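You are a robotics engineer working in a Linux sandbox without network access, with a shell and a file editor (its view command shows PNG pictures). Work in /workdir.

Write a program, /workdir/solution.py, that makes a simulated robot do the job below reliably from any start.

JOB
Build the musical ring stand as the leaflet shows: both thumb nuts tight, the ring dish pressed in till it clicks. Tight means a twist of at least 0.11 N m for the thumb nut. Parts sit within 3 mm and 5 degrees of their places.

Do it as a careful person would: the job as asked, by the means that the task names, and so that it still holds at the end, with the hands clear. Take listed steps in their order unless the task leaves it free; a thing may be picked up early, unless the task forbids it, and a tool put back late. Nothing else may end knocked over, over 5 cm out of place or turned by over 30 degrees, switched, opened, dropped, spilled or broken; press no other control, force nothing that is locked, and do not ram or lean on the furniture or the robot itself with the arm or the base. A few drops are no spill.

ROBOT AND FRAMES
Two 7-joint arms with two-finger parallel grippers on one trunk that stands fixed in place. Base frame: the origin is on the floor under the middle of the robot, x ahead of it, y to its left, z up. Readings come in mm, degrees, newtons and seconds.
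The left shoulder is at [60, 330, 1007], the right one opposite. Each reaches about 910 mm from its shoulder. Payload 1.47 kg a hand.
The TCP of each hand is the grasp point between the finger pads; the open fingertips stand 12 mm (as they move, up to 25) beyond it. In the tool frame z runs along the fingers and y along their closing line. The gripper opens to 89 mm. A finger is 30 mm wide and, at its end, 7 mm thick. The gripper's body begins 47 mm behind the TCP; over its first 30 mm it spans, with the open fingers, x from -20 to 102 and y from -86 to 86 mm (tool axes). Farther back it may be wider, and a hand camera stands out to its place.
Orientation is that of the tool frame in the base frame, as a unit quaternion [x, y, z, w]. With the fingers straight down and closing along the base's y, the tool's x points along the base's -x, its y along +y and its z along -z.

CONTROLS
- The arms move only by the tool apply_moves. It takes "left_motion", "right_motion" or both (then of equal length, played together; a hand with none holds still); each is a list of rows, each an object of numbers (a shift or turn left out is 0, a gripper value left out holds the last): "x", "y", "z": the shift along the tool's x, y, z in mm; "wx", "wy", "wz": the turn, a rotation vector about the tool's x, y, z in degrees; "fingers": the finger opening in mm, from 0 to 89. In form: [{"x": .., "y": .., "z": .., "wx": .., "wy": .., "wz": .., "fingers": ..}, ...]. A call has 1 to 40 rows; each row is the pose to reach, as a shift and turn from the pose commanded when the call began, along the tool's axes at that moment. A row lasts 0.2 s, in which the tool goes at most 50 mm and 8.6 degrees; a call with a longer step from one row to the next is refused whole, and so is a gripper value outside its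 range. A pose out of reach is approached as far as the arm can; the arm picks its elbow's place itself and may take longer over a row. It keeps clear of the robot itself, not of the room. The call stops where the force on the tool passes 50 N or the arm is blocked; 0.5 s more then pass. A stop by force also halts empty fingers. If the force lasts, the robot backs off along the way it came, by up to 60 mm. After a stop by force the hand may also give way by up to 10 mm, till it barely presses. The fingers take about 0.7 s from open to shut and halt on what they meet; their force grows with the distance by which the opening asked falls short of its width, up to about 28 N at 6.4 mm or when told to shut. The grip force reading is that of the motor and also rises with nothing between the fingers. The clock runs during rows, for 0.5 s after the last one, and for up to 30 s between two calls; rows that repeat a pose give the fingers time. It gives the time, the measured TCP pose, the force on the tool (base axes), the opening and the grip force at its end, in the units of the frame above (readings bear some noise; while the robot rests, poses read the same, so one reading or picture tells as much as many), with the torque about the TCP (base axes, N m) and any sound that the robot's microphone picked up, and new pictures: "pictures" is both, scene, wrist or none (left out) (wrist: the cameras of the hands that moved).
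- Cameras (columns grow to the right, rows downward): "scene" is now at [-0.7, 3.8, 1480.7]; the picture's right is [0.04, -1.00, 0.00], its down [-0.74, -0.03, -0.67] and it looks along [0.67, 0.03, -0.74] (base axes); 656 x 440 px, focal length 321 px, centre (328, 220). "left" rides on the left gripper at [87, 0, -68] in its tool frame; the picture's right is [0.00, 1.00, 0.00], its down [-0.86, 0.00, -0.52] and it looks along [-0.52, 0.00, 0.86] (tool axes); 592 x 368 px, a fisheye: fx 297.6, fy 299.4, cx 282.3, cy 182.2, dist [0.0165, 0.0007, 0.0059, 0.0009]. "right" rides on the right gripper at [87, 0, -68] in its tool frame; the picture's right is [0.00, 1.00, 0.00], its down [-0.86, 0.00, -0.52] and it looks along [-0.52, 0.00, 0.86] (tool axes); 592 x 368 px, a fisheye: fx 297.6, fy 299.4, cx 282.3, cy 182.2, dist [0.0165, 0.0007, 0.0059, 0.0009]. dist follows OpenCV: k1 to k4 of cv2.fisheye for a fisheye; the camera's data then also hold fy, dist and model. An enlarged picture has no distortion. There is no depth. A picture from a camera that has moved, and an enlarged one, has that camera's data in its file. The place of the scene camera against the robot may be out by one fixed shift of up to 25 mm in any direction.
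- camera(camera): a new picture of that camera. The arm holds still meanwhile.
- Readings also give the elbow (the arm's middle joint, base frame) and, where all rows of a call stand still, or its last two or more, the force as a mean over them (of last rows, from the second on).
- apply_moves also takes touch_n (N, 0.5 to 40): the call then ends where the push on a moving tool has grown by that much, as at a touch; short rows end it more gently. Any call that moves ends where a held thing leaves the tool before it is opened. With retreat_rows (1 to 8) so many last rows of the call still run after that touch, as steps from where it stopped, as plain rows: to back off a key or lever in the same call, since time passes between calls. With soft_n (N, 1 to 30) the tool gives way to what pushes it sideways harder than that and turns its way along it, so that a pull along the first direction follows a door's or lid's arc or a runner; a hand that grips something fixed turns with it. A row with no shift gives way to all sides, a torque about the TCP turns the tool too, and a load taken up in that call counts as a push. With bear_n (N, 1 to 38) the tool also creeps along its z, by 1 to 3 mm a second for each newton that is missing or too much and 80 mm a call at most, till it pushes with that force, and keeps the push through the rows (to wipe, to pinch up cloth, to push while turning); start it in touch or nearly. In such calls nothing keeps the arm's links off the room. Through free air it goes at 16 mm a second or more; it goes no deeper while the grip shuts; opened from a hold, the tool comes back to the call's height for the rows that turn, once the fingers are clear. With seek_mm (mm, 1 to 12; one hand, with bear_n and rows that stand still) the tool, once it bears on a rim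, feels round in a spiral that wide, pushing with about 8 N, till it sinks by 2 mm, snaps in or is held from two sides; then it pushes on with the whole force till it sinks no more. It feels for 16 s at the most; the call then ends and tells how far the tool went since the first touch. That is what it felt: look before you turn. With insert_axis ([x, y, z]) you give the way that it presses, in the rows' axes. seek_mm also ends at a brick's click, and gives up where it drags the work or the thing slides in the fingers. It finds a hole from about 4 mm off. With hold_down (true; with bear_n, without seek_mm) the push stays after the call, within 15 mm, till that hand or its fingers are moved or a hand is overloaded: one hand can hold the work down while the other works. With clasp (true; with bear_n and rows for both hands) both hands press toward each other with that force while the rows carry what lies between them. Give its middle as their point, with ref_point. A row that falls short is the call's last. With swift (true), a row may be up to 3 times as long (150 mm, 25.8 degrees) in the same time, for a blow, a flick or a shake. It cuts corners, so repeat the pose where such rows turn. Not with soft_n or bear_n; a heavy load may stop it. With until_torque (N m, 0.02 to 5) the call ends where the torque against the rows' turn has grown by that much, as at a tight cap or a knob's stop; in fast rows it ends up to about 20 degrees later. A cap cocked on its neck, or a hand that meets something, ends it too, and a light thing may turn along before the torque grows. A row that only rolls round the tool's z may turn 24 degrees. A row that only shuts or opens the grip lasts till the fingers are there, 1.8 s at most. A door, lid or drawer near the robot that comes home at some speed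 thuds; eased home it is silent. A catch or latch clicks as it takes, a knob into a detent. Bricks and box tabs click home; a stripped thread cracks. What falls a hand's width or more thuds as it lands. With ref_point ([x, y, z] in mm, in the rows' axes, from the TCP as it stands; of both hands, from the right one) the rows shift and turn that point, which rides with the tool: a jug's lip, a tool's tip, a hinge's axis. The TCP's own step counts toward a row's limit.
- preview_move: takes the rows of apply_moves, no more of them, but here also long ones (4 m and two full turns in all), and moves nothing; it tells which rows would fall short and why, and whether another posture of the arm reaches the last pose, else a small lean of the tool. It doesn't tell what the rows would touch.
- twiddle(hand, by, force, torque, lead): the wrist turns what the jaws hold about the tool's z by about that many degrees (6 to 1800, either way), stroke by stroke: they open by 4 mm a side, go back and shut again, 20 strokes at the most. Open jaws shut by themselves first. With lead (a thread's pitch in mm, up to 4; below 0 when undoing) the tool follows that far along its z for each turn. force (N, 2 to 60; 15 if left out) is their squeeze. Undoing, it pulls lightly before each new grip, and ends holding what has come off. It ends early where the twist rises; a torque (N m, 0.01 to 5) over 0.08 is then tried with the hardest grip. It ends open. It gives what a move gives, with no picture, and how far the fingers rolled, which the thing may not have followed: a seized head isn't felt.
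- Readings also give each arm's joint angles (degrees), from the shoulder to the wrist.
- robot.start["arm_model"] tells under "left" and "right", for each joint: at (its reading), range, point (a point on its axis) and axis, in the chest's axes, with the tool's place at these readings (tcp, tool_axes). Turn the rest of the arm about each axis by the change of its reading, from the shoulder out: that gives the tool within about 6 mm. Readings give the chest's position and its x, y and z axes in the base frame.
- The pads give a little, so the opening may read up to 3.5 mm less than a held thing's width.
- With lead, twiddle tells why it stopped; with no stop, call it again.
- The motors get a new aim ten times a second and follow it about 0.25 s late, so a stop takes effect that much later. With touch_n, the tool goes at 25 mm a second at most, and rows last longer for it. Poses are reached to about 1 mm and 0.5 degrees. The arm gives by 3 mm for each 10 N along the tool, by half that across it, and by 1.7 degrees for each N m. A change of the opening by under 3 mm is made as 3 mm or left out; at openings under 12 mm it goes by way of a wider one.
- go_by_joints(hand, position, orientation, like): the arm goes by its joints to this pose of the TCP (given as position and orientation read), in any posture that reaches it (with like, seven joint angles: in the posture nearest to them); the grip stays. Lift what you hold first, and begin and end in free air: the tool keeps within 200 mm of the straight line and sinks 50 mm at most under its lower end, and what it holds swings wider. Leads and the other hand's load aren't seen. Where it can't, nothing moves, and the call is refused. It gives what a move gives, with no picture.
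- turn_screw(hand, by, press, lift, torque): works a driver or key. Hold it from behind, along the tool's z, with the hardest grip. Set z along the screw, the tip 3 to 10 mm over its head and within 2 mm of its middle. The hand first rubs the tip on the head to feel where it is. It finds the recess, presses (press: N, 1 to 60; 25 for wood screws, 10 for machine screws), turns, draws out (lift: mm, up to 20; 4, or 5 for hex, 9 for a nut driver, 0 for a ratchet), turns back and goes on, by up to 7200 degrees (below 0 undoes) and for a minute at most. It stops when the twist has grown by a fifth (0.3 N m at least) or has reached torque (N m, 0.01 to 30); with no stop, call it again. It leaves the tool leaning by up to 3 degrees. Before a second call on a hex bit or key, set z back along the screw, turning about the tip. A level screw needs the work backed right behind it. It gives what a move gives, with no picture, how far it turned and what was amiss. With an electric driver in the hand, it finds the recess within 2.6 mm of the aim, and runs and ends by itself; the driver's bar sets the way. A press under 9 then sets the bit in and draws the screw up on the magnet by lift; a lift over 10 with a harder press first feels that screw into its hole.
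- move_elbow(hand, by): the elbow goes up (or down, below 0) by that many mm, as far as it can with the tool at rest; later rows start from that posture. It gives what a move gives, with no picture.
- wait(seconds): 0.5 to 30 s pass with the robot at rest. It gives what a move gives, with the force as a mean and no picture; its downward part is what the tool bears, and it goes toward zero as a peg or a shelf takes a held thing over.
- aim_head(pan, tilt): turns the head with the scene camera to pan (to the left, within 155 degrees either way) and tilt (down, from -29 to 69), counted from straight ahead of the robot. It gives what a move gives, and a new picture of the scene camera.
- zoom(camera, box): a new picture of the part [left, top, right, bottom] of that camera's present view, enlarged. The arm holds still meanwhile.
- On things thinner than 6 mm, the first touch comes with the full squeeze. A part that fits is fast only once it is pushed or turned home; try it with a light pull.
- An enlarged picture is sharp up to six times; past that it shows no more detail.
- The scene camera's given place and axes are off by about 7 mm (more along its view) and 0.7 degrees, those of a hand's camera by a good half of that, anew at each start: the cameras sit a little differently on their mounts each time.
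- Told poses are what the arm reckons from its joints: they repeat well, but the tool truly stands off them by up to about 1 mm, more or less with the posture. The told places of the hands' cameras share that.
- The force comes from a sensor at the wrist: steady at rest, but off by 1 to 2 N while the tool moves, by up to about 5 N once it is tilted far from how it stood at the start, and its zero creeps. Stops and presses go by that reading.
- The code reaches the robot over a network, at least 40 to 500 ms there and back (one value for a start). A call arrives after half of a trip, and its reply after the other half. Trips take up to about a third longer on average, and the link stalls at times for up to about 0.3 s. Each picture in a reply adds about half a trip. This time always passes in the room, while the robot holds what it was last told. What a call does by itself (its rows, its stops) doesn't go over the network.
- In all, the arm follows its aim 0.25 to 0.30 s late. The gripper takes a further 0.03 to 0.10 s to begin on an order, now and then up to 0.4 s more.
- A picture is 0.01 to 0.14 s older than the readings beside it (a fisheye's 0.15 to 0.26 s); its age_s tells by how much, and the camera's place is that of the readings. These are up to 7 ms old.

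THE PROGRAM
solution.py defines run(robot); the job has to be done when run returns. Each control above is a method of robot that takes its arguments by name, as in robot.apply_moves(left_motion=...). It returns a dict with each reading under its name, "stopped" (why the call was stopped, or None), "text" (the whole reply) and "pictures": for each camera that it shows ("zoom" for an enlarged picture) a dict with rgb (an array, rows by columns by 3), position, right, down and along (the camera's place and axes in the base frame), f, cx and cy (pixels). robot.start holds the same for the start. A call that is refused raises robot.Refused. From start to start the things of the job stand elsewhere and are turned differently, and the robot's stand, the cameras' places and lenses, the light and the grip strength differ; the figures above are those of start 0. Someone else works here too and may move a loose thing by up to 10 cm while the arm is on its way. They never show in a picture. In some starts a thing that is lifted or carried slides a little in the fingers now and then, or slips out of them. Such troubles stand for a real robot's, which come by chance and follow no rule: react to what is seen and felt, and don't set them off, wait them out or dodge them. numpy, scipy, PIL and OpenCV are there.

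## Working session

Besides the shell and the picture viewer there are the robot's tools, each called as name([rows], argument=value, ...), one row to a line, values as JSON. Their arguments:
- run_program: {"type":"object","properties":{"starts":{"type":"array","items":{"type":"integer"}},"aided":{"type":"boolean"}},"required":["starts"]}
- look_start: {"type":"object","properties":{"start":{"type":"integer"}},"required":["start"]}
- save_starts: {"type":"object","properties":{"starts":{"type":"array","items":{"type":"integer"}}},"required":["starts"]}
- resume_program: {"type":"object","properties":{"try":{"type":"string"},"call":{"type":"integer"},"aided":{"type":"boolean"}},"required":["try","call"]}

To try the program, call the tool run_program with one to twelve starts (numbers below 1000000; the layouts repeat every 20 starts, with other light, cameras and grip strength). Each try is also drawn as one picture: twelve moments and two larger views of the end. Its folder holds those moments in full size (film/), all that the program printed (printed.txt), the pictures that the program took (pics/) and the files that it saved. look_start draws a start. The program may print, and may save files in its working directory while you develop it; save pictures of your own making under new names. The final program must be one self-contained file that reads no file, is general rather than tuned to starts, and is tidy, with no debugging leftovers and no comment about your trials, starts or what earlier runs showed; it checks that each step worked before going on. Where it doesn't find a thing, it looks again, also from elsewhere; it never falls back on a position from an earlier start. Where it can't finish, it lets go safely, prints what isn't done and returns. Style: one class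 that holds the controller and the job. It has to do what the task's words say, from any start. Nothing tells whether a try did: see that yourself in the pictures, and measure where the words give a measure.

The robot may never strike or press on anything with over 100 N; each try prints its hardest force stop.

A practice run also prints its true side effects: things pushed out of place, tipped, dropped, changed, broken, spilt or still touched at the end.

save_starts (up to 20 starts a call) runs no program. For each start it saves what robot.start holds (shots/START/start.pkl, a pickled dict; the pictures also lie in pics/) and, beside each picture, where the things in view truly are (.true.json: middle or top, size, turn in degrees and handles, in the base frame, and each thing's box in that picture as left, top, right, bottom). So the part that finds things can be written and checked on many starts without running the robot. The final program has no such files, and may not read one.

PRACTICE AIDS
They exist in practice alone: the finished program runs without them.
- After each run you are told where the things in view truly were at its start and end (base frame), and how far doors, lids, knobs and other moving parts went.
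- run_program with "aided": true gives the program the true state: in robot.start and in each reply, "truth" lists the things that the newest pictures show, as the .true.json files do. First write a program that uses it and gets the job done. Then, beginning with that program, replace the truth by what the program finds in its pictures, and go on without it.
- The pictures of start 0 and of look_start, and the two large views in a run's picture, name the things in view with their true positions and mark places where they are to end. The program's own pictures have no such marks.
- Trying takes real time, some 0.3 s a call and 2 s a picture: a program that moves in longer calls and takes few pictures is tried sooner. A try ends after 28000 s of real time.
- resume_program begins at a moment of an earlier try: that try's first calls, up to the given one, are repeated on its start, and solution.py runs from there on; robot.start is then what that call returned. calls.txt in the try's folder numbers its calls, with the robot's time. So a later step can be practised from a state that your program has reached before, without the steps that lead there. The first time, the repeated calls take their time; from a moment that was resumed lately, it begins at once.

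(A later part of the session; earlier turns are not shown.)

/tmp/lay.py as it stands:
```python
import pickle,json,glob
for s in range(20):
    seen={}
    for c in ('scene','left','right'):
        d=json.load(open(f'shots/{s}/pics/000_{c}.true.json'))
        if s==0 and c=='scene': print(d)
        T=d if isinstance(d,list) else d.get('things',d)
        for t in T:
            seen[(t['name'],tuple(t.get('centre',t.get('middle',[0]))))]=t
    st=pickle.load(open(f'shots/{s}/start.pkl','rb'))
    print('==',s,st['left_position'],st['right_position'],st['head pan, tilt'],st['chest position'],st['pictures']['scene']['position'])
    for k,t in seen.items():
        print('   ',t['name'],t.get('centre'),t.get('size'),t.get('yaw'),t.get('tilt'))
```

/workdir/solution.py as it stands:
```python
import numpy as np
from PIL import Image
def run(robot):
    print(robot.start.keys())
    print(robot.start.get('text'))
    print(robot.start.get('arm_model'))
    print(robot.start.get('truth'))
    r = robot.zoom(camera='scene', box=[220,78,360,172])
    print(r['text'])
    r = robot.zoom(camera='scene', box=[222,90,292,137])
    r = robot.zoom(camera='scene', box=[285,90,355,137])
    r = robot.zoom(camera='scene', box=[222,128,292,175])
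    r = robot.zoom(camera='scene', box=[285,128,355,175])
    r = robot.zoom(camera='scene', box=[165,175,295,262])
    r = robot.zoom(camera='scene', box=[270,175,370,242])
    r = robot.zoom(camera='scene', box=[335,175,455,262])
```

View /tmp/a.png

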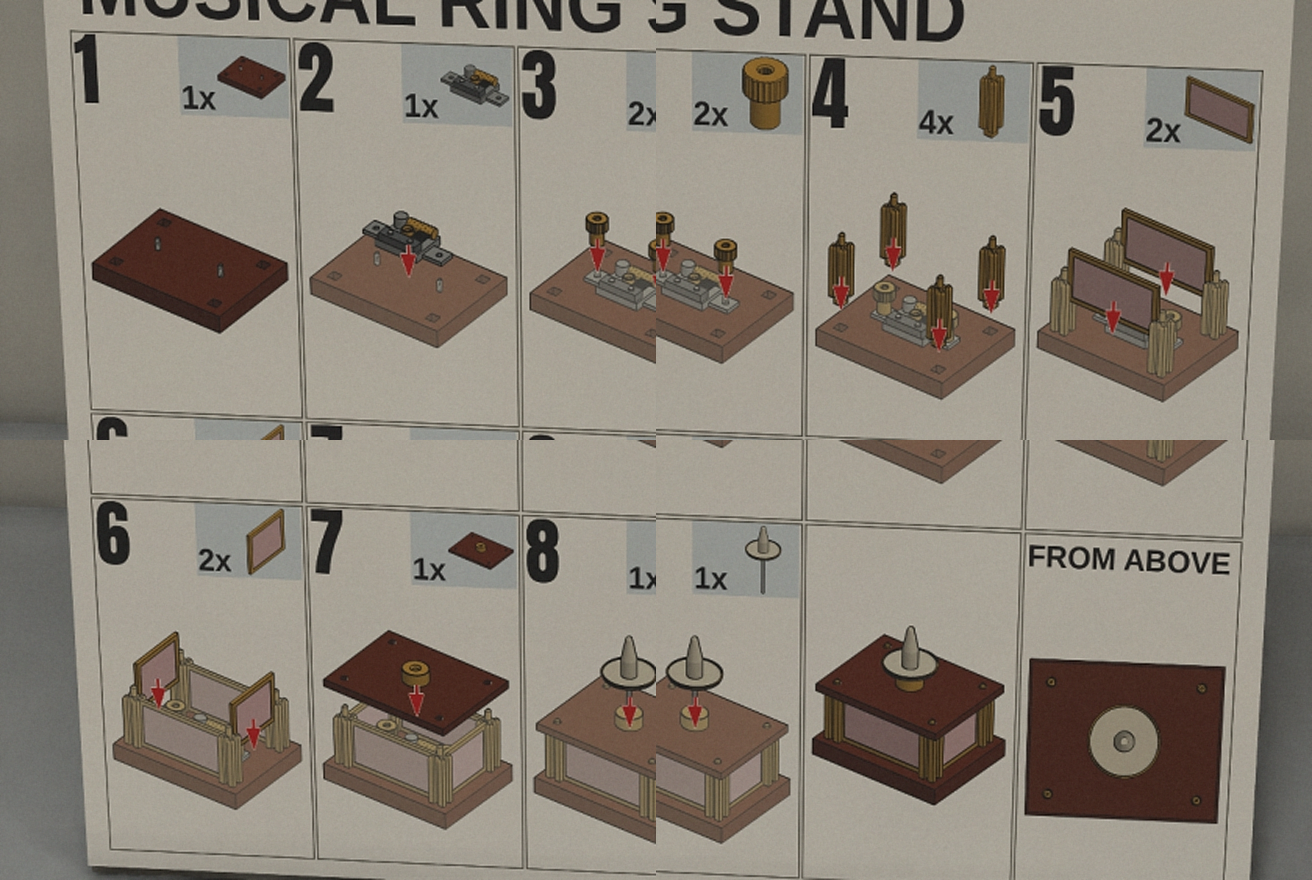

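View /workdir/runs/002_start0/pics/007_zoom.png

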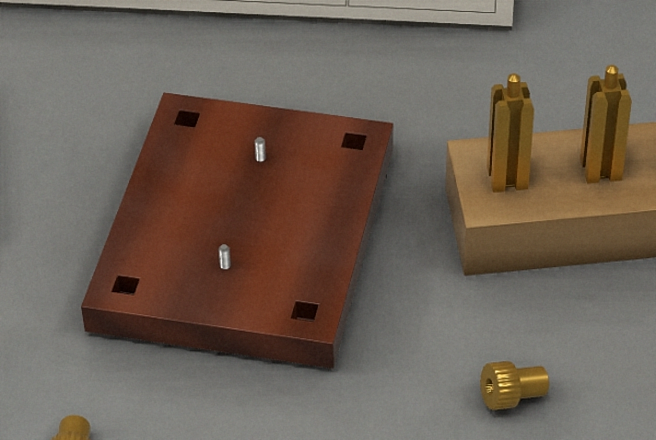

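```bash
cd /workdir; python3 -c "
from PIL import Image
import pickle
for k in range(4):
  o=Image.new('RGB',(656*2,440*3))
  for i in range(5):
    s=k*5+i
    st=pickle.load(open(f'shots/{s}/start.pkl','rb'))
    im=Image.fromarray(st['pictures']['scene']['rgb'])
    o.paste(im,((i%2)*656,(i//2)*440))
  o.save(f'/tmp/s{k}.png')
"
python3 /tmp/lay.py | tail -n +118 | grep -v -e "pane \[" -e "pillar \["
```

```text
== 7 [491.4, 81.4, 1015.9] [432.7, -269.8, 1015.7] [5.3, 38.2] [0.0, -0.1, 1007.2] [   9.8   10.4 1498.6]
    wooden plinth [591.0, -170.0, 757.0] [150.0, 120.0, 34.0] -29.0 0
    music movement [837.0, -183.0, 749.0] [92.0, 42.0, 19.0] -75.0 0
    wooden cover [766.0, 77.0, 751.0] [146.0, 116.0, 22.0] 32.0 0
    thumb nut [586.0, -19.0, 750.0] [21.0, 21.0, 27.0] -34.0 77
    thumb nut [595.0, -360.0, 750.0] [21.0, 21.0, 27.0] 180.0 77
    ring dish [749.0, -403.0, 773.0] [55.0, 55.0, 120.0] -14.0 121
    pane holder [584.0, 162.0, 749.0] [220.0, 105.0, 18.0] -93.0 0
    pillar holder [751.0, -239.0, 757.0] [270.0, 60.0, 34.0] -86.0 0
== 8 [403.8, 226.5, 1086.1] [379.6, -98.3, 1070.5] [12.3, 50.8] [-0.0, 0.0, 1007.1] [  -7.    20.8 1475.3]
    wooden plinth [673.0, 117.0, 757.0] [150.0, 120.0, 34.0] 178.0 0
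    music movement [563.0, -86.0, 749.0] [92.0, 42.0, 19.0] -71.0 0
    wooden cover [756.0, 310.0, 751.0] [146.0, 116.0, 22.0] 179.0 0
    thumb nut [599.0, 21.0, 750.0] [21.0, 21.0, 27.0] 18.0 77
    thumb nut [470.0, 4.0, 750.0] [21.0, 21.0, 27.0] 172.0 77
    ring dish [821.0, 70.0, 760.0] [55.0, 55.0, 120.0] -168.0 72
    pane holder [532.0, 319.0, 749.0] [220.0, 105.0, 18.0] -69.0 0
== 9 [437.8, 149.4, 1030.6] [438.4, -681.4, 994.1] [-1.9, 51.9] [-0.1, -0.1, 1006.9] [  -6.4   -3.2 1473.5]
    wooden plinth [670.0, -4.0, 757.0] [150.0, 120.0, 34.0] 27.0 0
    music movement [476.0, -45.0, 749.0] [92.0, 42.0, 19.0] 31.0 0
    wooden cover [787.0, 202.0, 751.0] [146.0, 116.0, 22.0] 15.0 0
    thumb nut [439.0, -185.0, 750.0] [21.0, 21.0, 27.0] -139.0 77
    thumb nut [743.0, -238.0, 750.0] [21.0, 21.0, 27.0] -149.0 77
    ring dish [561.0, -270.0, 773.0] [55.0, 55.0, 120.0] 14.0 121
    pane holder [468.0, 239.0, 749.0] [220.0, 105.0, 18.0] -111.0 0
== 10 [432.3, 165.3, 1007.8] [451.1, -667.5, 1064.1] [-12.2, 47.3] [0.1, -0.1, 1007.1] [  -2.4  -21.5 1481.4]
    wooden plinth [694.0, 12.0, 757.0] [150.0, 120.0, 34.0] -74.0 0
    music movement [595.0, -255.0, 749.0] [92.0, 42.0, 19.0] 94.0 0
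    wooden cover [822.0, 258.0, 751.0] [146.0, 116.0, 22.0] 21.0 0
    thumb nut [547.0, 44.0, 750.0] [21.0, 21.0, 27.0] -153.0 77
    thumb nut [677.0, -124.0, 750.0] [21.0, 21.0, 27.0] -72.0 77
    ring dish [854.0, -313.0, 773.0] [55.0, 55.0, 120.0] -152.0 121
    pane holder [577.0, 242.0, 749.0] [220.0, 105.0, 18.0] -113.0 0
== 11 [457.1, 366.9, 1035.7] [510.7, -97.3, 1049.9] [13.7, 50.8] [-0.0, -0.0, 1007.0] [  -7.6   23.1 1475.4]
    wooden plinth [549.0, 69.0, 757.0] [150.0, 120.0, 34.0] -107.0 0
    music movement [715.0, 250.0, 749.0] [92.0, 42.0, 19.0] 92.0 0
    wooden cover [723.0, 434.0, 751.0] [146.0, 116.0, 22.0] -24.0 0
    thumb nut [779.0, -296.0, 750.0] [21.0, 21.0, 27.0] 123.0 77
    thumb nut [454.0, -86.0, 750.0] [21.0, 21.0, 27.0] 77.0 77
    ring dish [704.0, 111.0, 773.0] [55.0, 55.0, 120.0] 162.0 121
    pane holder [512.0, 346.0, 749.0] [220.0, 105.0, 18.0] -96.0 0
    pillar holder [700.0, -106.0, 757.0] [270.0, 60.0, 34.0] -88.0 0
== 12 [385.6, 369.3, 1067.2] [560.5, -32.8, 989.9] [12.2, 48.9] [0.0, 0.0, 1006.9] [  -4.5   21.1 1478.6]
    wooden plinth [572.0, 115.0, 757.0] [150.0, 120.0, 34.0] 170.0 0
    music movement [756.0, 133.0, 749.0] [92.0, 42.0, 19.0] -65.0 0
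    wooden cover [727.0, 382.0, 751.0] [146.0, 116.0, 22.0] -70.0 0
    thumb nut [535.0, -183.0, 750.0] [21.0, 21.0, 27.0] -67.0 77
    thumb nut [550.0, -13.0, 750.0] [21.0, 21.0, 27.0] 49.0 77
    ring dish [823.0, -103.0, 773.0] [55.0, 55.0, 120.0] 57.0 121
    pillar holder [710.0, -90.0, 757.0] [270.0, 60.0, 34.0] -90.0 0
    pane holder [509.0, 423.0, 749.0] [220.0, 105.0, 18.0] -101.0 0
== 13 [404.6, 286.4, 1076.6] [443.1, -132.2, 1007.6] [13.1, 54.1] [0.1, -0.1, 1007.0] [ -12.    20.9 1469.8]
    wooden plinth [676.0, 100.0, 757.0] [150.0, 120.0, 34.0] -177.0 0
    music movement [451.0, -165.0, 749.0] [92.0, 42.0, 19.0] -21.0 0
    wooden cover [681.0, 386.0, 751.0] [146.0, 116.0, 22.0] 89.0 0
    thumb nut [502.0, -17.0, 750.0] [21.0, 21.0, 27.0] -4.0 77
    thumb nut [755.0, -27.0, 750.0] [21.0, 21.0, 27.0] 133.0 77
    ring dish [825.0, -141.0, 773.0] [55.0, 55.0, 120.0] -121.0 121
    pillar holder [635.0, -151.0, 757.0] [270.0, 60.0, 34.0] -97.0 0
    pane holder [500.0, 323.0, 749.0] [220.0, 105.0, 18.0] -72.0 0
== 14 [432.6, 166.3, 1055.9] [405.6, -223.3, 1026.7] [2.2, 42.2] [-0.0, 0.1, 1007.0] [   6.     4.2 1490.8]
    wooden plinth [706.0, -36.0, 757.0] [150.0, 120.0, 34.0] 12.0 0
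    music movement [555.0, -272.0, 749.0] [92.0, 42.0, 19.0] 133.0 0
    wooden cover [787.0, 246.0, 751.0] [146.0, 116.0, 22.0] 65.0 0
    thumb nut [627.0, -157.0, 750.0] [21.0, 21.0, 27.0] 127.0 77
    thumb nut [636.0, -261.0, 750.0] [21.0, 21.0, 27.0] -154.0 77
    ring dish [700.0, -382.0, 773.0] [55.0, 55.0, 120.0] -37.0 121
    pane holder [616.0, 228.0, 749.0] [220.0, 105.0, 18.0] -94.0 0
    pillar holder [756.0, -273.0, 757.0] [270.0, 60.0, 34.0] -93.0 0
== 15 [466.7, 469.4, 1006.4] [427.8, -489.3, 1074.8] [5.7, 49.3] [-0.0, -0.2, 1006.9] [  -3.2    9.9 1477.9]
    wooden plinth [738.0, 224.0, 757.0] [150.0, 120.0, 34.0] 124.0 0
    music movement [496.0, -178.0, 749.0] [92.0, 42.0, 19.0] -132.0 0
    wooden cover [698.0, 434.0, 751.0] [146.0, 116.0, 22.0] -159.0 0
    thumb nut [514.0, -73.0, 750.0] [21.0, 21.0, 27.0] 76.0 77
    thumb nut [488.0, 192.0, 750.0] [21.0, 21.0, 27.0] -135.0 77
    ring dish [769.0, -10.0, 773.0] [55.0, 55.0, 120.0] -51.0 121
    pane holder [539.0, 383.0, 749.0] [220.0, 105.0, 18.0] -90.0 0
    slotted step [480.0, 805.0, 749.0] [250.0, 36.0, 18.0] -89.0 0
== 16 [392.7, 243.8, 1092.8] [387.7, -560.4, 1089.2] [5.2, 50.6] [0.0, 0.1, 1007.0] [  -4.9    8.9 1475.7]
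    wooden plinth [620.0, 105.0, 757.0] [150.0, 120.0, 34.0] 5.0 0
    music movement [515.0, -240.0, 749.0] [92.0, 42.0, 19.0] 121.0 0
    wooden cover [705.0, 297.0, 751.0] [146.0, 116.0, 22.0] -94.0 0
    thumb nut [446.0, 21.0, 750.0] [21.0, 21.0, 27.0] -95.0 77
    thumb nut [781.0, -224.0, 750.0] [21.0, 21.0, 27.0] -16.0 77
    ring dish [788.0, -98.0, 773.0] [55.0, 55.0, 120.0] 109.0 121
    pane holder [532.0, 341.0, 749.0] [220.0, 105.0, 18.0] -74.0 0
== 17 [409.7, 214.0, 1088.4] [387.0, -561.7, 1057.9] [-6.1, 49.3] [0.1, 0.1, 1007.0] [  -3.3  -10.5 1477.9]
    wooden plinth [557.0, 50.0, 757.0] [150.0, 120.0, 34.0] -3.0 0
    music movement [745.0, -96.0, 749.0] [92.0, 42.0, 19.0] 116.0 0
    wooden cover [723.0, 246.0, 751.0] [146.0, 116.0, 22.0] 11.0 0
    thumb nut [433.0, -125.0, 750.0] [21.0, 21.0, 27.0] -133.0 77
    thumb nut [496.0, -84.0, 750.0] [21.0, 21.0, 27.0] -113.0 77
    ring dish [731.0, -390.0, 773.0] [55.0, 55.0, 120.0] -34.0 121
    pane holder [537.0, 295.0, 749.0] [220.0, 105.0, 18.0] -80.0 0
== 18 [423.6, 187.3, 1083.9] [473.2, -640.1, 998.2] [8.8, 51.9] [-0.1, -0.1, 1007.1] [  -7.4   14.6 1473.5]
    wooden plinth [460.0, 76.0, 757.0] [150.0, 120.0, 34.0] 95.0 0
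    music movement [439.0, -104.0, 749.0] [92.0, 42.0, 19.0] -71.0 0
    wooden cover [633.0, 208.0, 751.0] [146.0, 116.0, 22.0] -25.0 0
    thumb nut [558.0, -57.0, 750.0] [21.0, 21.0, 27.0] 105.0 77
    thumb nut [551.0, -238.0, 750.0] [21.0, 21.0, 27.0] 100.0 77
    ring dish [652.0, -14.0, 773.0] [55.0, 55.0, 120.0] -105.0 121
    pane holder [456.0, 299.0, 749.0] [220.0, 105.0, 18.0] -90.0 0
== 19 [437.3, 153.4, 1008.0] [390.3, -249.2, 1058.7] [-0.3, 51.9] [0.0, -0.2, 1007.0] [-6.3000e+00 -5.0000e-01  1.4735e+03]
    wooden plinth [611.0, -5.0, 757.0] [150.0, 120.0, 34.0] -19.0 0
    music movement [463.0, -21.0, 749.0] [92.0, 42.0, 19.0] -112.0 0
    wooden cover [746.0, 275.0, 751.0] [146.0, 116.0, 22.0] 68.0 0
    thumb nut [525.0, -118.0, 750.0] [21.0, 21.0, 27.0] -173.0 77
    thumb nut [455.0, -424.0, 750.0] [21.0, 21.0, 27.0] 101.0 77
    ring dish [775.0, -290.0, 773.0] [55.0, 55.0, 120.0] 151.0 121
    pane holder [592.0, 207.0, 749.0] [220.0, 105.0, 18.0] -93.0 0
    pillar holder [665.0, -267.0, 757.0] [270.0, 60.0, 34.0] -75.0 0
```

View /tmp/s0.png

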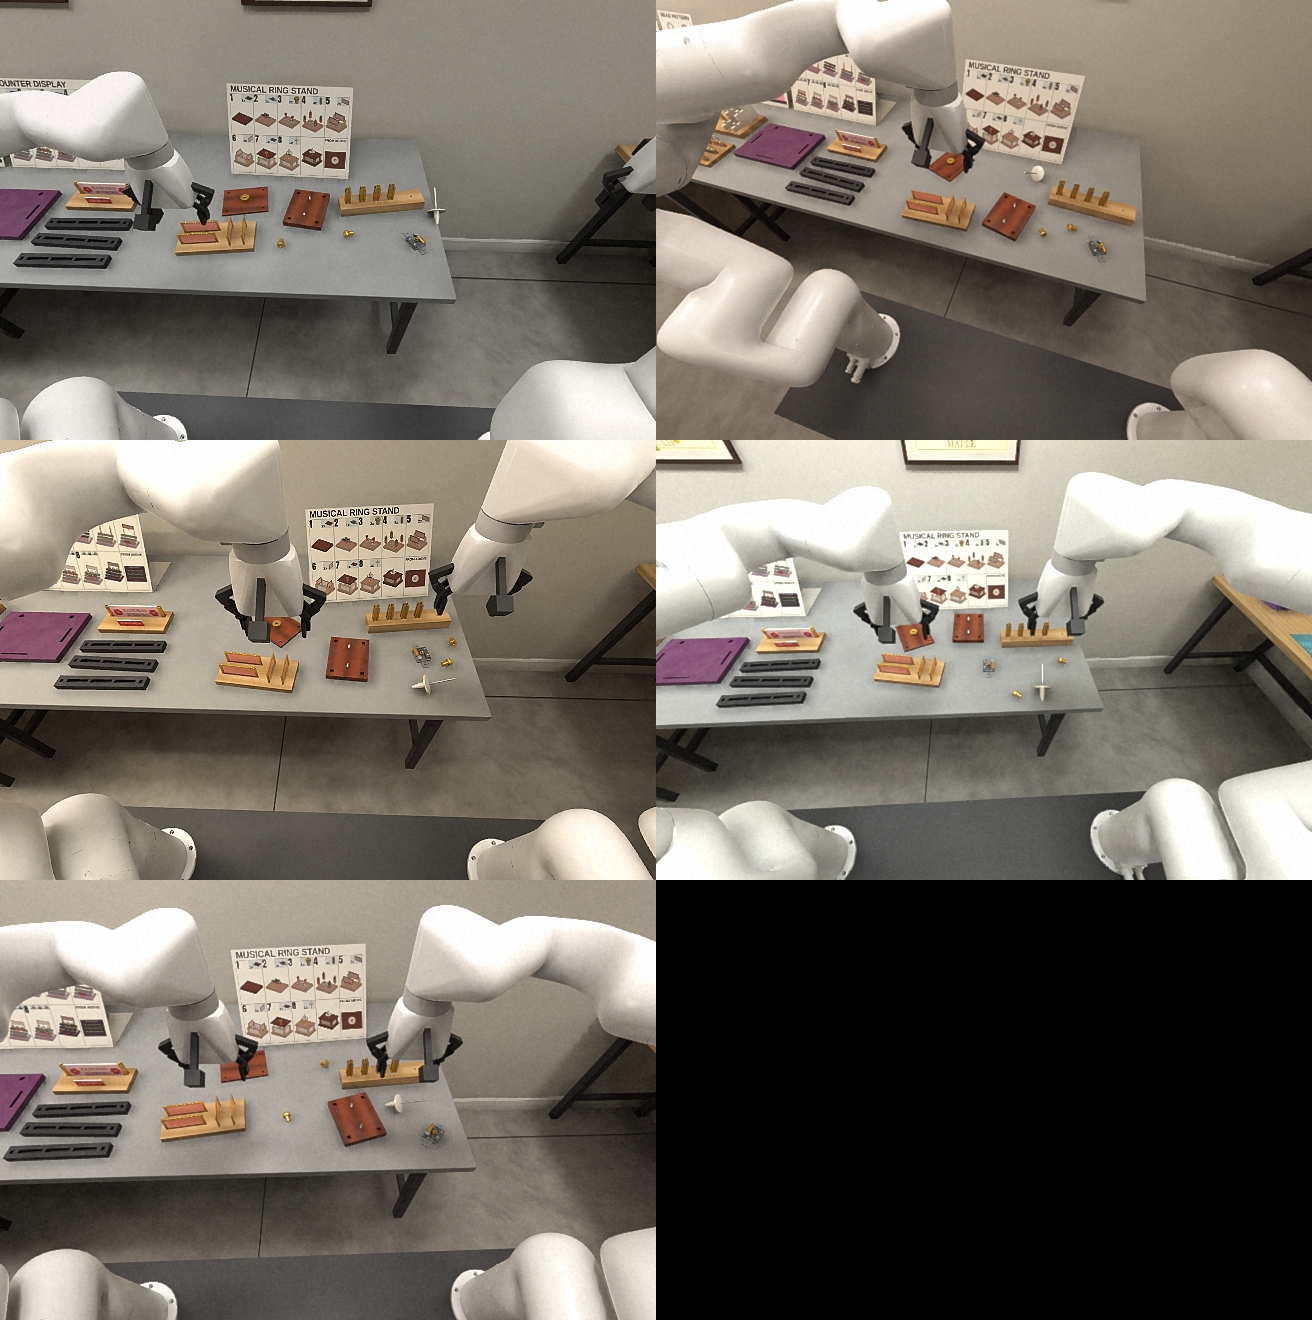

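View /tmp/s1.png

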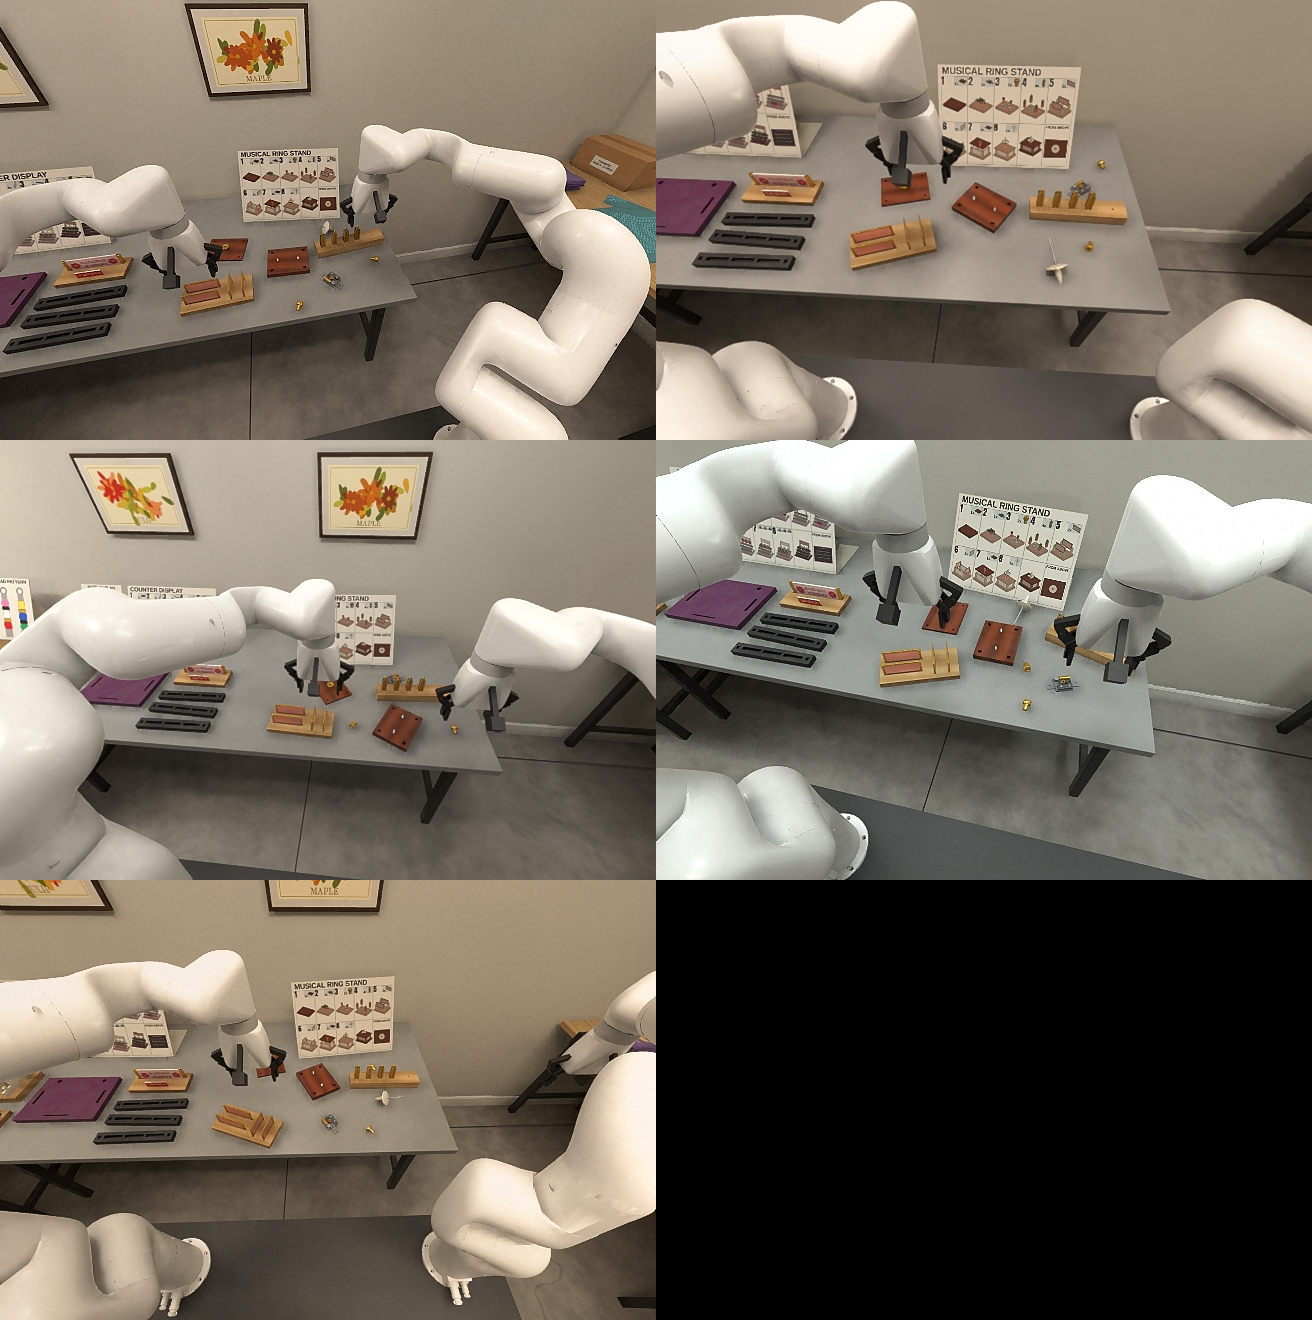

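View /tmp/s2.png

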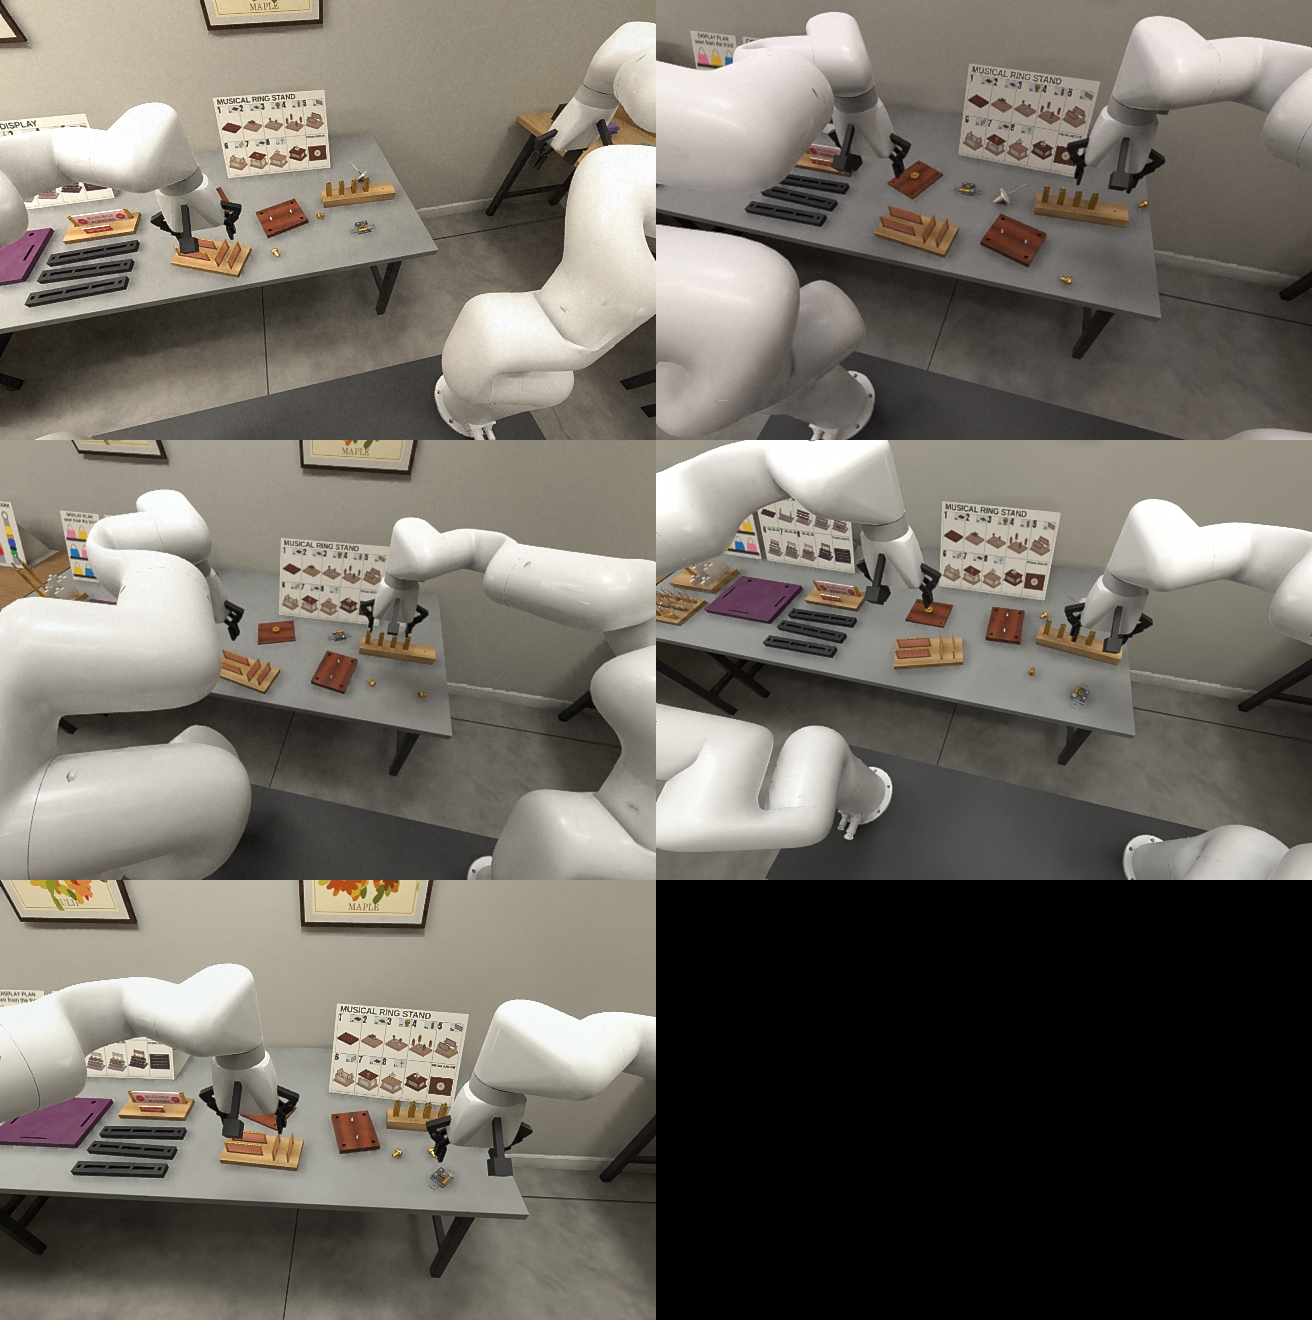

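View /tmp/s3.png

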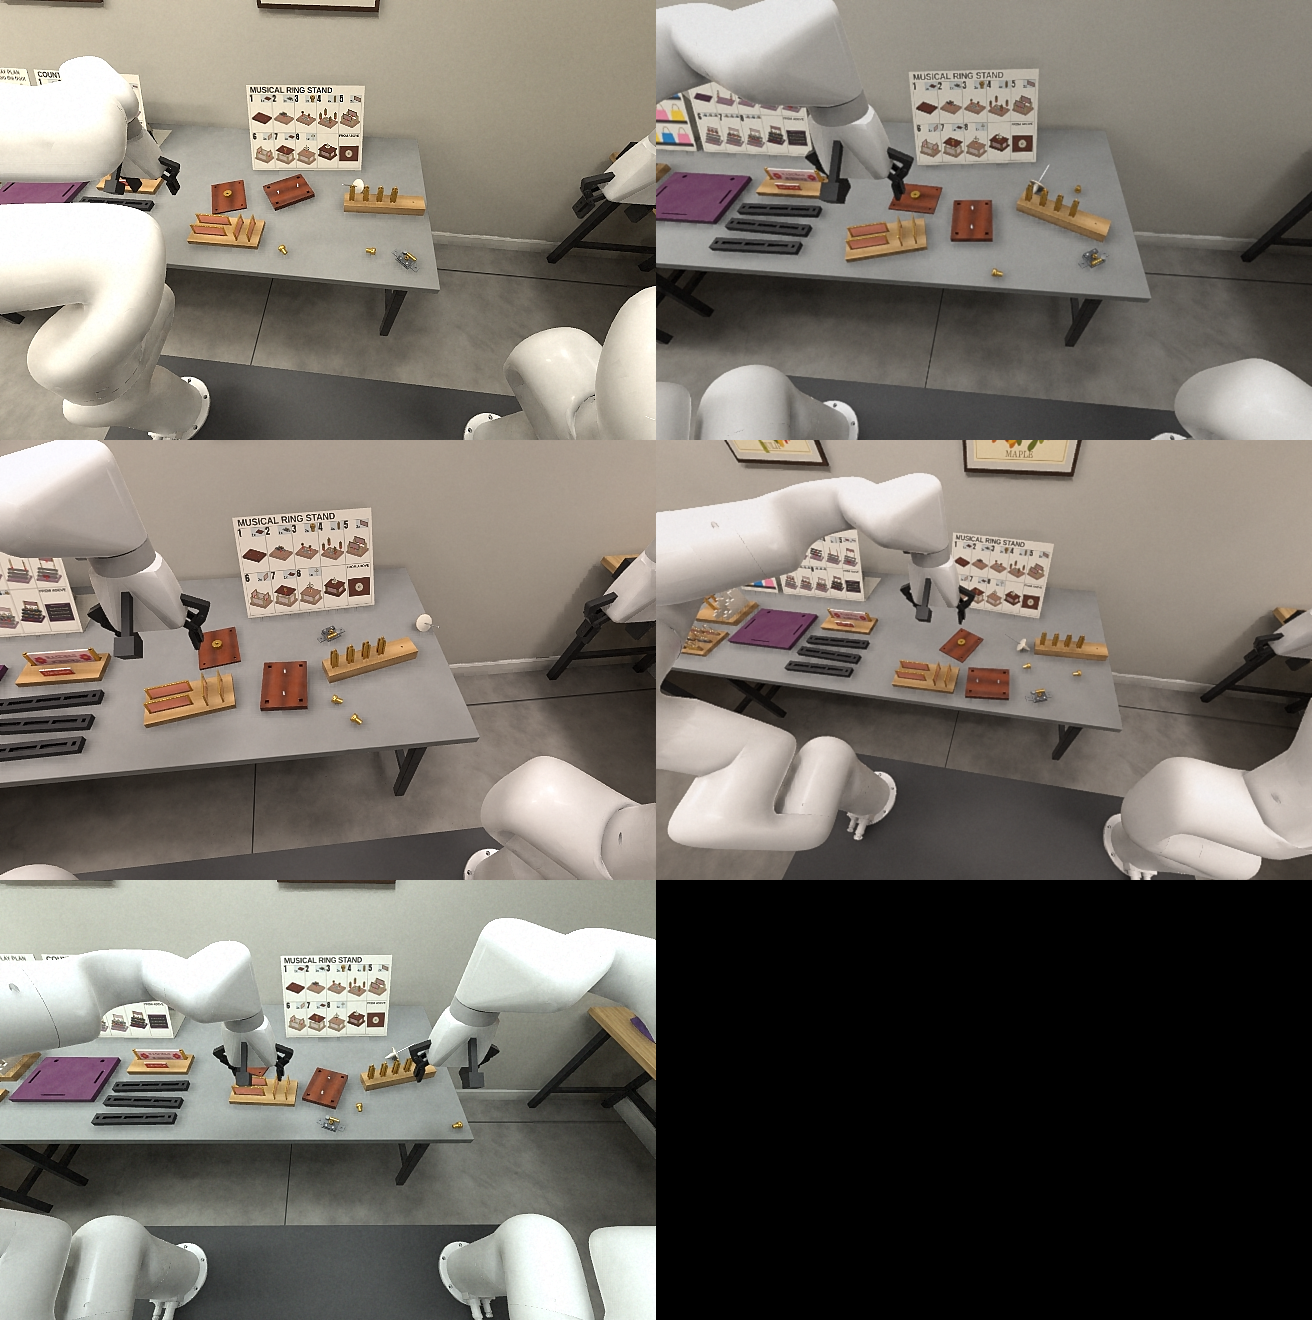

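```bash
mkdir -p /workdir/dev && cd /workdir/dev
cat > lib0.py <<'EOF'
import numpy as np, pickle, json
from scipy.spatial.transform import Rotation as Rot
def rz(d): return Rot.from_euler('z',d,degrees=True).as_matrix()
def ry(d): return Rot.from_euler('y',d,degrees=True).as_matrix()
def rx(d): return Rot.from_euler('x',d,degrees=True).as_matrix()
DOWN=np.diag([-1.,1,-1])
def down(yaw,tilt=0): return rz(yaw)@DOWN@ry(tilt)
class Bot:
    def __init__(s,robot):
        s.r=robot; s.st=dict(robot.start); s.n=0; s.log=[]
    def call(s,name,**kw):
        r=getattr(s.r,name)(**kw)
        s.st.update({k:v for k,v in r.items() if k!='pictures'})
        return r
    def pose(s,h):
        return np.array(s.st[h+'_position'],float),Rot.from_quat(s.st[h+'_orientation']).as_matrix()
    def move(s,h,p,R=None,fingers=None,step=45,**kw):
        p0,R0=s.pose(h); R=R0 if R is None else R
        d=R0.T@(np.array(p,float)-p0); w=Rot.from_matrix(R0.T@R).as_rotvec(degrees=True)
        n=int(max(1,np.ceil(np.linalg.norm(d)/step),np.ceil(np.linalg.norm(w)/8)))
        rows=[dict(zip(('x','y','z','wx','wy','wz'),map(float,np.r_[d,w]*(i+1)/n))) for i in range(n)]
        if fingers is not None:
            for r in rows: r['fingers']=fingers
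        r=s.call('apply_moves',**{h+'_motion':rows},**kw)
        p1,R1=s.pose(h)
        print('move',h,np.round(p,1),'err',np.round(p1-p,1),np.round(Rot.from_matrix(R1@R.T).as_rotvec(degrees=True),2),r['stopped'],s.st[h+'_joint angles'],s.st[h+'_ft_force'],s.st[h+'_opening'])
        return r
    def grip(s,h,w):
        r=s.call('apply_moves',**{h+'_motion':[{'fingers':w}]})
        print('grip',h,w,s.st[h+'_opening'],s.st[h+'_finger_force'],s.st[h+'_ft_force'])
        return r
    def keep(s,pic,tag,h=None):
        s.log.append(dict(tag=tag,pic=pic,st={k:v for k,v in s.st.items() if k not in('pictures','arm_model')},hand=h))
    def snap(s,h,tag=''):
        r=s.call('camera',camera=h); s.keep(r['pictures'][h],tag,h); return r['pictures'][h]
    def zoom_at(s,h,full,P,size,tag=''):
        C=np.array(full['position']);M=np.array([full['right'],full['down'],full['along']])
        q=M@(np.array(P,float)-C); d=np.linalg.norm(q)
        if 'dist' in full:
            th=np.arctan2(np.hypot(q[0],q[1]),q[2]); k=full['dist']
            td=th*(1+k[0]*th**2+k[1]*th**4+k[2]*th**6+k[3]*th**8); rr=np.hypot(q[0],q[1])
            u=full['cx']+full['f']*td*q[0]/rr; v=full['cy']+full['fy']*td*q[1]/rr
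        else:
            u=full['cx']+full['f']*q[0]/q[2]; v=full['cy']+full['f']*q[1]/q[2]
        H,W=full['rgb'].shape[:2]
        hh=size/d*full['f']/2; hw=hh*W/H
        box=[int(max(0,u-hw)),int(max(0,v-hh)),int(min(W,u+hw)),int(min(H,v+hh))]
        r=s.call('zoom',camera=h,box=box); s.keep(r['pictures']['zoom'],tag,h); print('zoom',tag,box,r['text'][-200:],r['pictures']['zoom']['rgb'].shape)
        return r['pictures']['zoom']
    def save(s): pickle.dump(s.log,open('log.pkl','wb'))
EOF
cat > e1.py <<'EOF'
def run(robot):
    b=Bot(robot)
    def view(h,P,yaw,d,size,tag,tilt=0):
        R=down(yaw,tilt)
        cam=np.array([87,0,-68.]); al=np.array([-0.52,0,0.86])
        p=np.array(P)-R@(cam+al*d)
        b.move(h,p,R); f=b.snap(h,tag); b.zoom_at(h,f,P,size,tag)
    try:
        view('left',[706,92,760],0,230,150,'plinth')
        view('left',[706,92,760],-30,230,150,'plinth')
        view('left',[568,158,750],0,190,40,'nut')
        view('left',[568,158,750],-70,190,40,'nut')
        view('left',[742,300,750],0,230,150,'cover')
        view('left',[579,348,770],0,250,160,'panes')
        view('left',[579,348,770],-60,250,160,'panes')
        b.move('right',[500,-300,1000],down(0))
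        view('right',[592,-237,750],0,190,80,'movement')
        view('right',[592,-237,750],60,190,80,'movement')
        view('right',[716,-313,773],0,240,120,'dish')
        view('right',[716,-313,773],60,240,120,'dish')
        view('right',[744,-171,810],0,220,80,'pillar')
        view('right',[744,-171,810],45,220,80,'pillar')
        r=robot.preview_move(right_motion=[{'x':-400}]); print(r['text']); print(r.keys())
        r=robot.preview_move(right_motion=[{'x':40},{'x':40,'wz':170}]); print(r['text']); print({k:v for k,v in r.items() if k!='text'})
    finally:
        b.save()
EOF
cat lib0.py e1.py > ../solution.py
```

```text
(no output)
```

run_program(starts=[0])

```text
start 0: the program ran to its end; ended at 44 s after 42 calls; force stops 0; side effects: none; picture: runs/003_start0/film.png
truly, at the start (base frame, mm): wooden plinth middle [706.0, 92.0, 757.0], turned 171.0 degrees; music movement middle [592.0, -237.0, 749.0], turned -149.0 degrees; pillar middle [720.0, -35.0, 803.0], turned -80.0 degrees; pillar middle [728.0, -80.0, 803.0], turned -80.0 degrees; pillar middle [736.0, -126.0, 803.0], turned -80.0 degrees; pillar middle [744.0, -171.0, 803.0], turned -80.0 degrees; long pane middle [552.0, 390.0, 774.0], turned -84.0 degrees; long pane middle [595.0, 395.0, 774.0], turned -84.0 degrees; short pane middle [583.0, 306.0, 774.0], turned 6.0 degrees; short pane middle [588.0, 266.0, 774.0], turned 6.0 degrees; wooden cover middle [742.0, 300.0, 751.0], turned -79.0 degrees; thumb nut middle [568.0, 158.0, 750.0], turned 3.0 degrees; thumb nut middle [612.0, -40.0, 750.0], turned -69.0 degrees; ring dish middle [716.0, -313.0, 773.0], turned -139.0 degrees; pane holder middle [579.0, 348.0, 749.0], turned -84.0 degrees
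truly, at the end (base frame, mm): wooden plinth middle [706.0, 92.0, 757.0], turned 171.0 degrees; music movement middle [592.0, -237.0, 749.0], turned -149.0 degrees; pillar middle [720.0, -35.0, 803.0], turned -80.0 degrees; pillar middle [728.0, -80.0, 803.0], turned -80.0 degrees; pillar middle [736.0, -126.0, 803.0], turned -80.0 degrees; pillar middle [744.0, -171.0, 803.0], turned -80.0 degrees; long pane middle [552.0, 390.0, 774.0], turned -84.0 degrees; long pane middle [595.0, 395.0, 774.0], turned -84.0 degrees; short pane middle [583.0, 306.0, 774.0], turned 6.0 degrees; short pane middle [588.0, 266.0, 774.0], turned 6.0 degrees; wooden cover middle [742.0, 300.0, 751.0], turned -79.0 degrees; thumb nut middle [568.0, 158.0, 750.0], turned 3.0 degrees; thumb nut middle [612.0, -40.0, 750.0], turned -69.0 degrees; ring dish middle [716.0, -313.0, 773.0], turned -139.0 degrees; pane holder middle [579.0, 348.0, 749.0], turned -84.0 degrees; pillar holder middle [739.0, -144.0, 757.0], turned -80.0 degrees
6, 435, 277] 1.69 times; it has an f, cx and cy of its own (592, 592, 3)
move left [557.5 385.2 917. ] err [ -7.4 -12.6   0. ] [-0.1   0.06 20.74] None [-65.3, 96.5, 117.7, 109.8, -86.6, 118.1, -175.4] [-0.1, -0.4, 0.1] 88.8
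zoom panes [126, 81, 435, 273] 1.68 times; it has an f, cx and cy of its own (592, 592, 3)
move right [ 500 -300 1000] err [ 0.3 -0.8  0.1] [0. 0. 0.] None [-55.7, -12.0, 55.4, 118.4, 10.6, 68.9, 175.2] [0.1, -0.5, -0.3] 88.8
move right [ 580.2 -237.   845.4] err [-0.4  1.   0.1] [0.   0.11 0.11] None [-116.2, -35.7, 118.9, 110.7, 37.8, 56.6, 164.7] [0.1, 0.3, -0.2] 88.8
zoom movement [180, 119, 380, 244] 2.81 times; it has an f, cx and cy of its own (592, 592, 3)
move right [ 586.1 -247.2  845.4] err [ 0.7 -0.4  0.1] [0. 0. 0.] None [-126.0, -30.1, 129.5, 110.4, 28.9, 53.1, 109.2] [0.1, 0.5, 0.0] 88.8
zoom movement [182, 118, 383, 243] 2.80 times; it has an f, cx and cy of its own (592, 592, 3)
move right [ 678.2 -313.   911.4] err [-0.8 -0.2  0.4] [ 0.    0.   -0.23] None [-139.8, -45.7, 122.2, 80.8, 38.9, 74.6, 160.4] [-0.6, 0.1, -0.2] 88.8
zoom dish [163, 108, 400, 256] 2.32 times; it has an f, cx and cy of its own (592, 592, 3)
move right [ 697.1 -345.7  911.4] err [0.7 0.1 0.1] [-0.08 -0.31  0.1 ] None [-151.7, -44.5, 133.9, 74.7, 31.7, 73.4, 101.9] [0.2, 0.1, 0.1] 88.8
zoom dish [163, 106, 402, 255] 2.30 times; it has an f, cx and cy of its own (592, 592, 3)
move right [ 716.6 -171.   931.2] err [ 0.3 -0.1  0.8] [-0.11  0.11 -0.23] None [-140.5, -60.3, 117.4, 51.6, 50.3, 89.8, 175.6] [0.2, 0.5, 0.7] 88.8
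zoom pillar [194, 128, 368, 235] 3.27 times; it has an f, cx and cy of its own (592, 592, 3)
move right [ 724.6 -190.4  931.2] err [-0.   0.8 -0.7] [ 0.51 -0.04  0.39] None [-143.8, -59.4, 121.2, 50.8, 47.8, 88.6, 129.3] [-0.1, 0.6, -0.1] 88.8
zoom pillar [193, 126, 367, 234] 3.27 times; it has an f, cx and cy of its own (592, 592, 3)
right hand would fall short: row 1 (row 1: the arm is stretched; short by 373.0 mm and 0.0 degrees; no clear posture reaches the last pose from here)
dict_keys(['stopped', 'text', 'right hand would fall short', 'pictures'])
right hand would fall short: row 2 (row 2: joint 7 at its end (1 is at the shoulder); short by 0.0 mm and 110.0 degrees; another posture of the arm reaches the last pose)
{'stopped': None, 'right hand would fall short': 'row 2 (row 2: joint 7 at its end (1 is at the shoulder); short by 0.0 mm and 110.0 degrees; another posture of the arm reaches the last pose)', 'pictures': {}}
```

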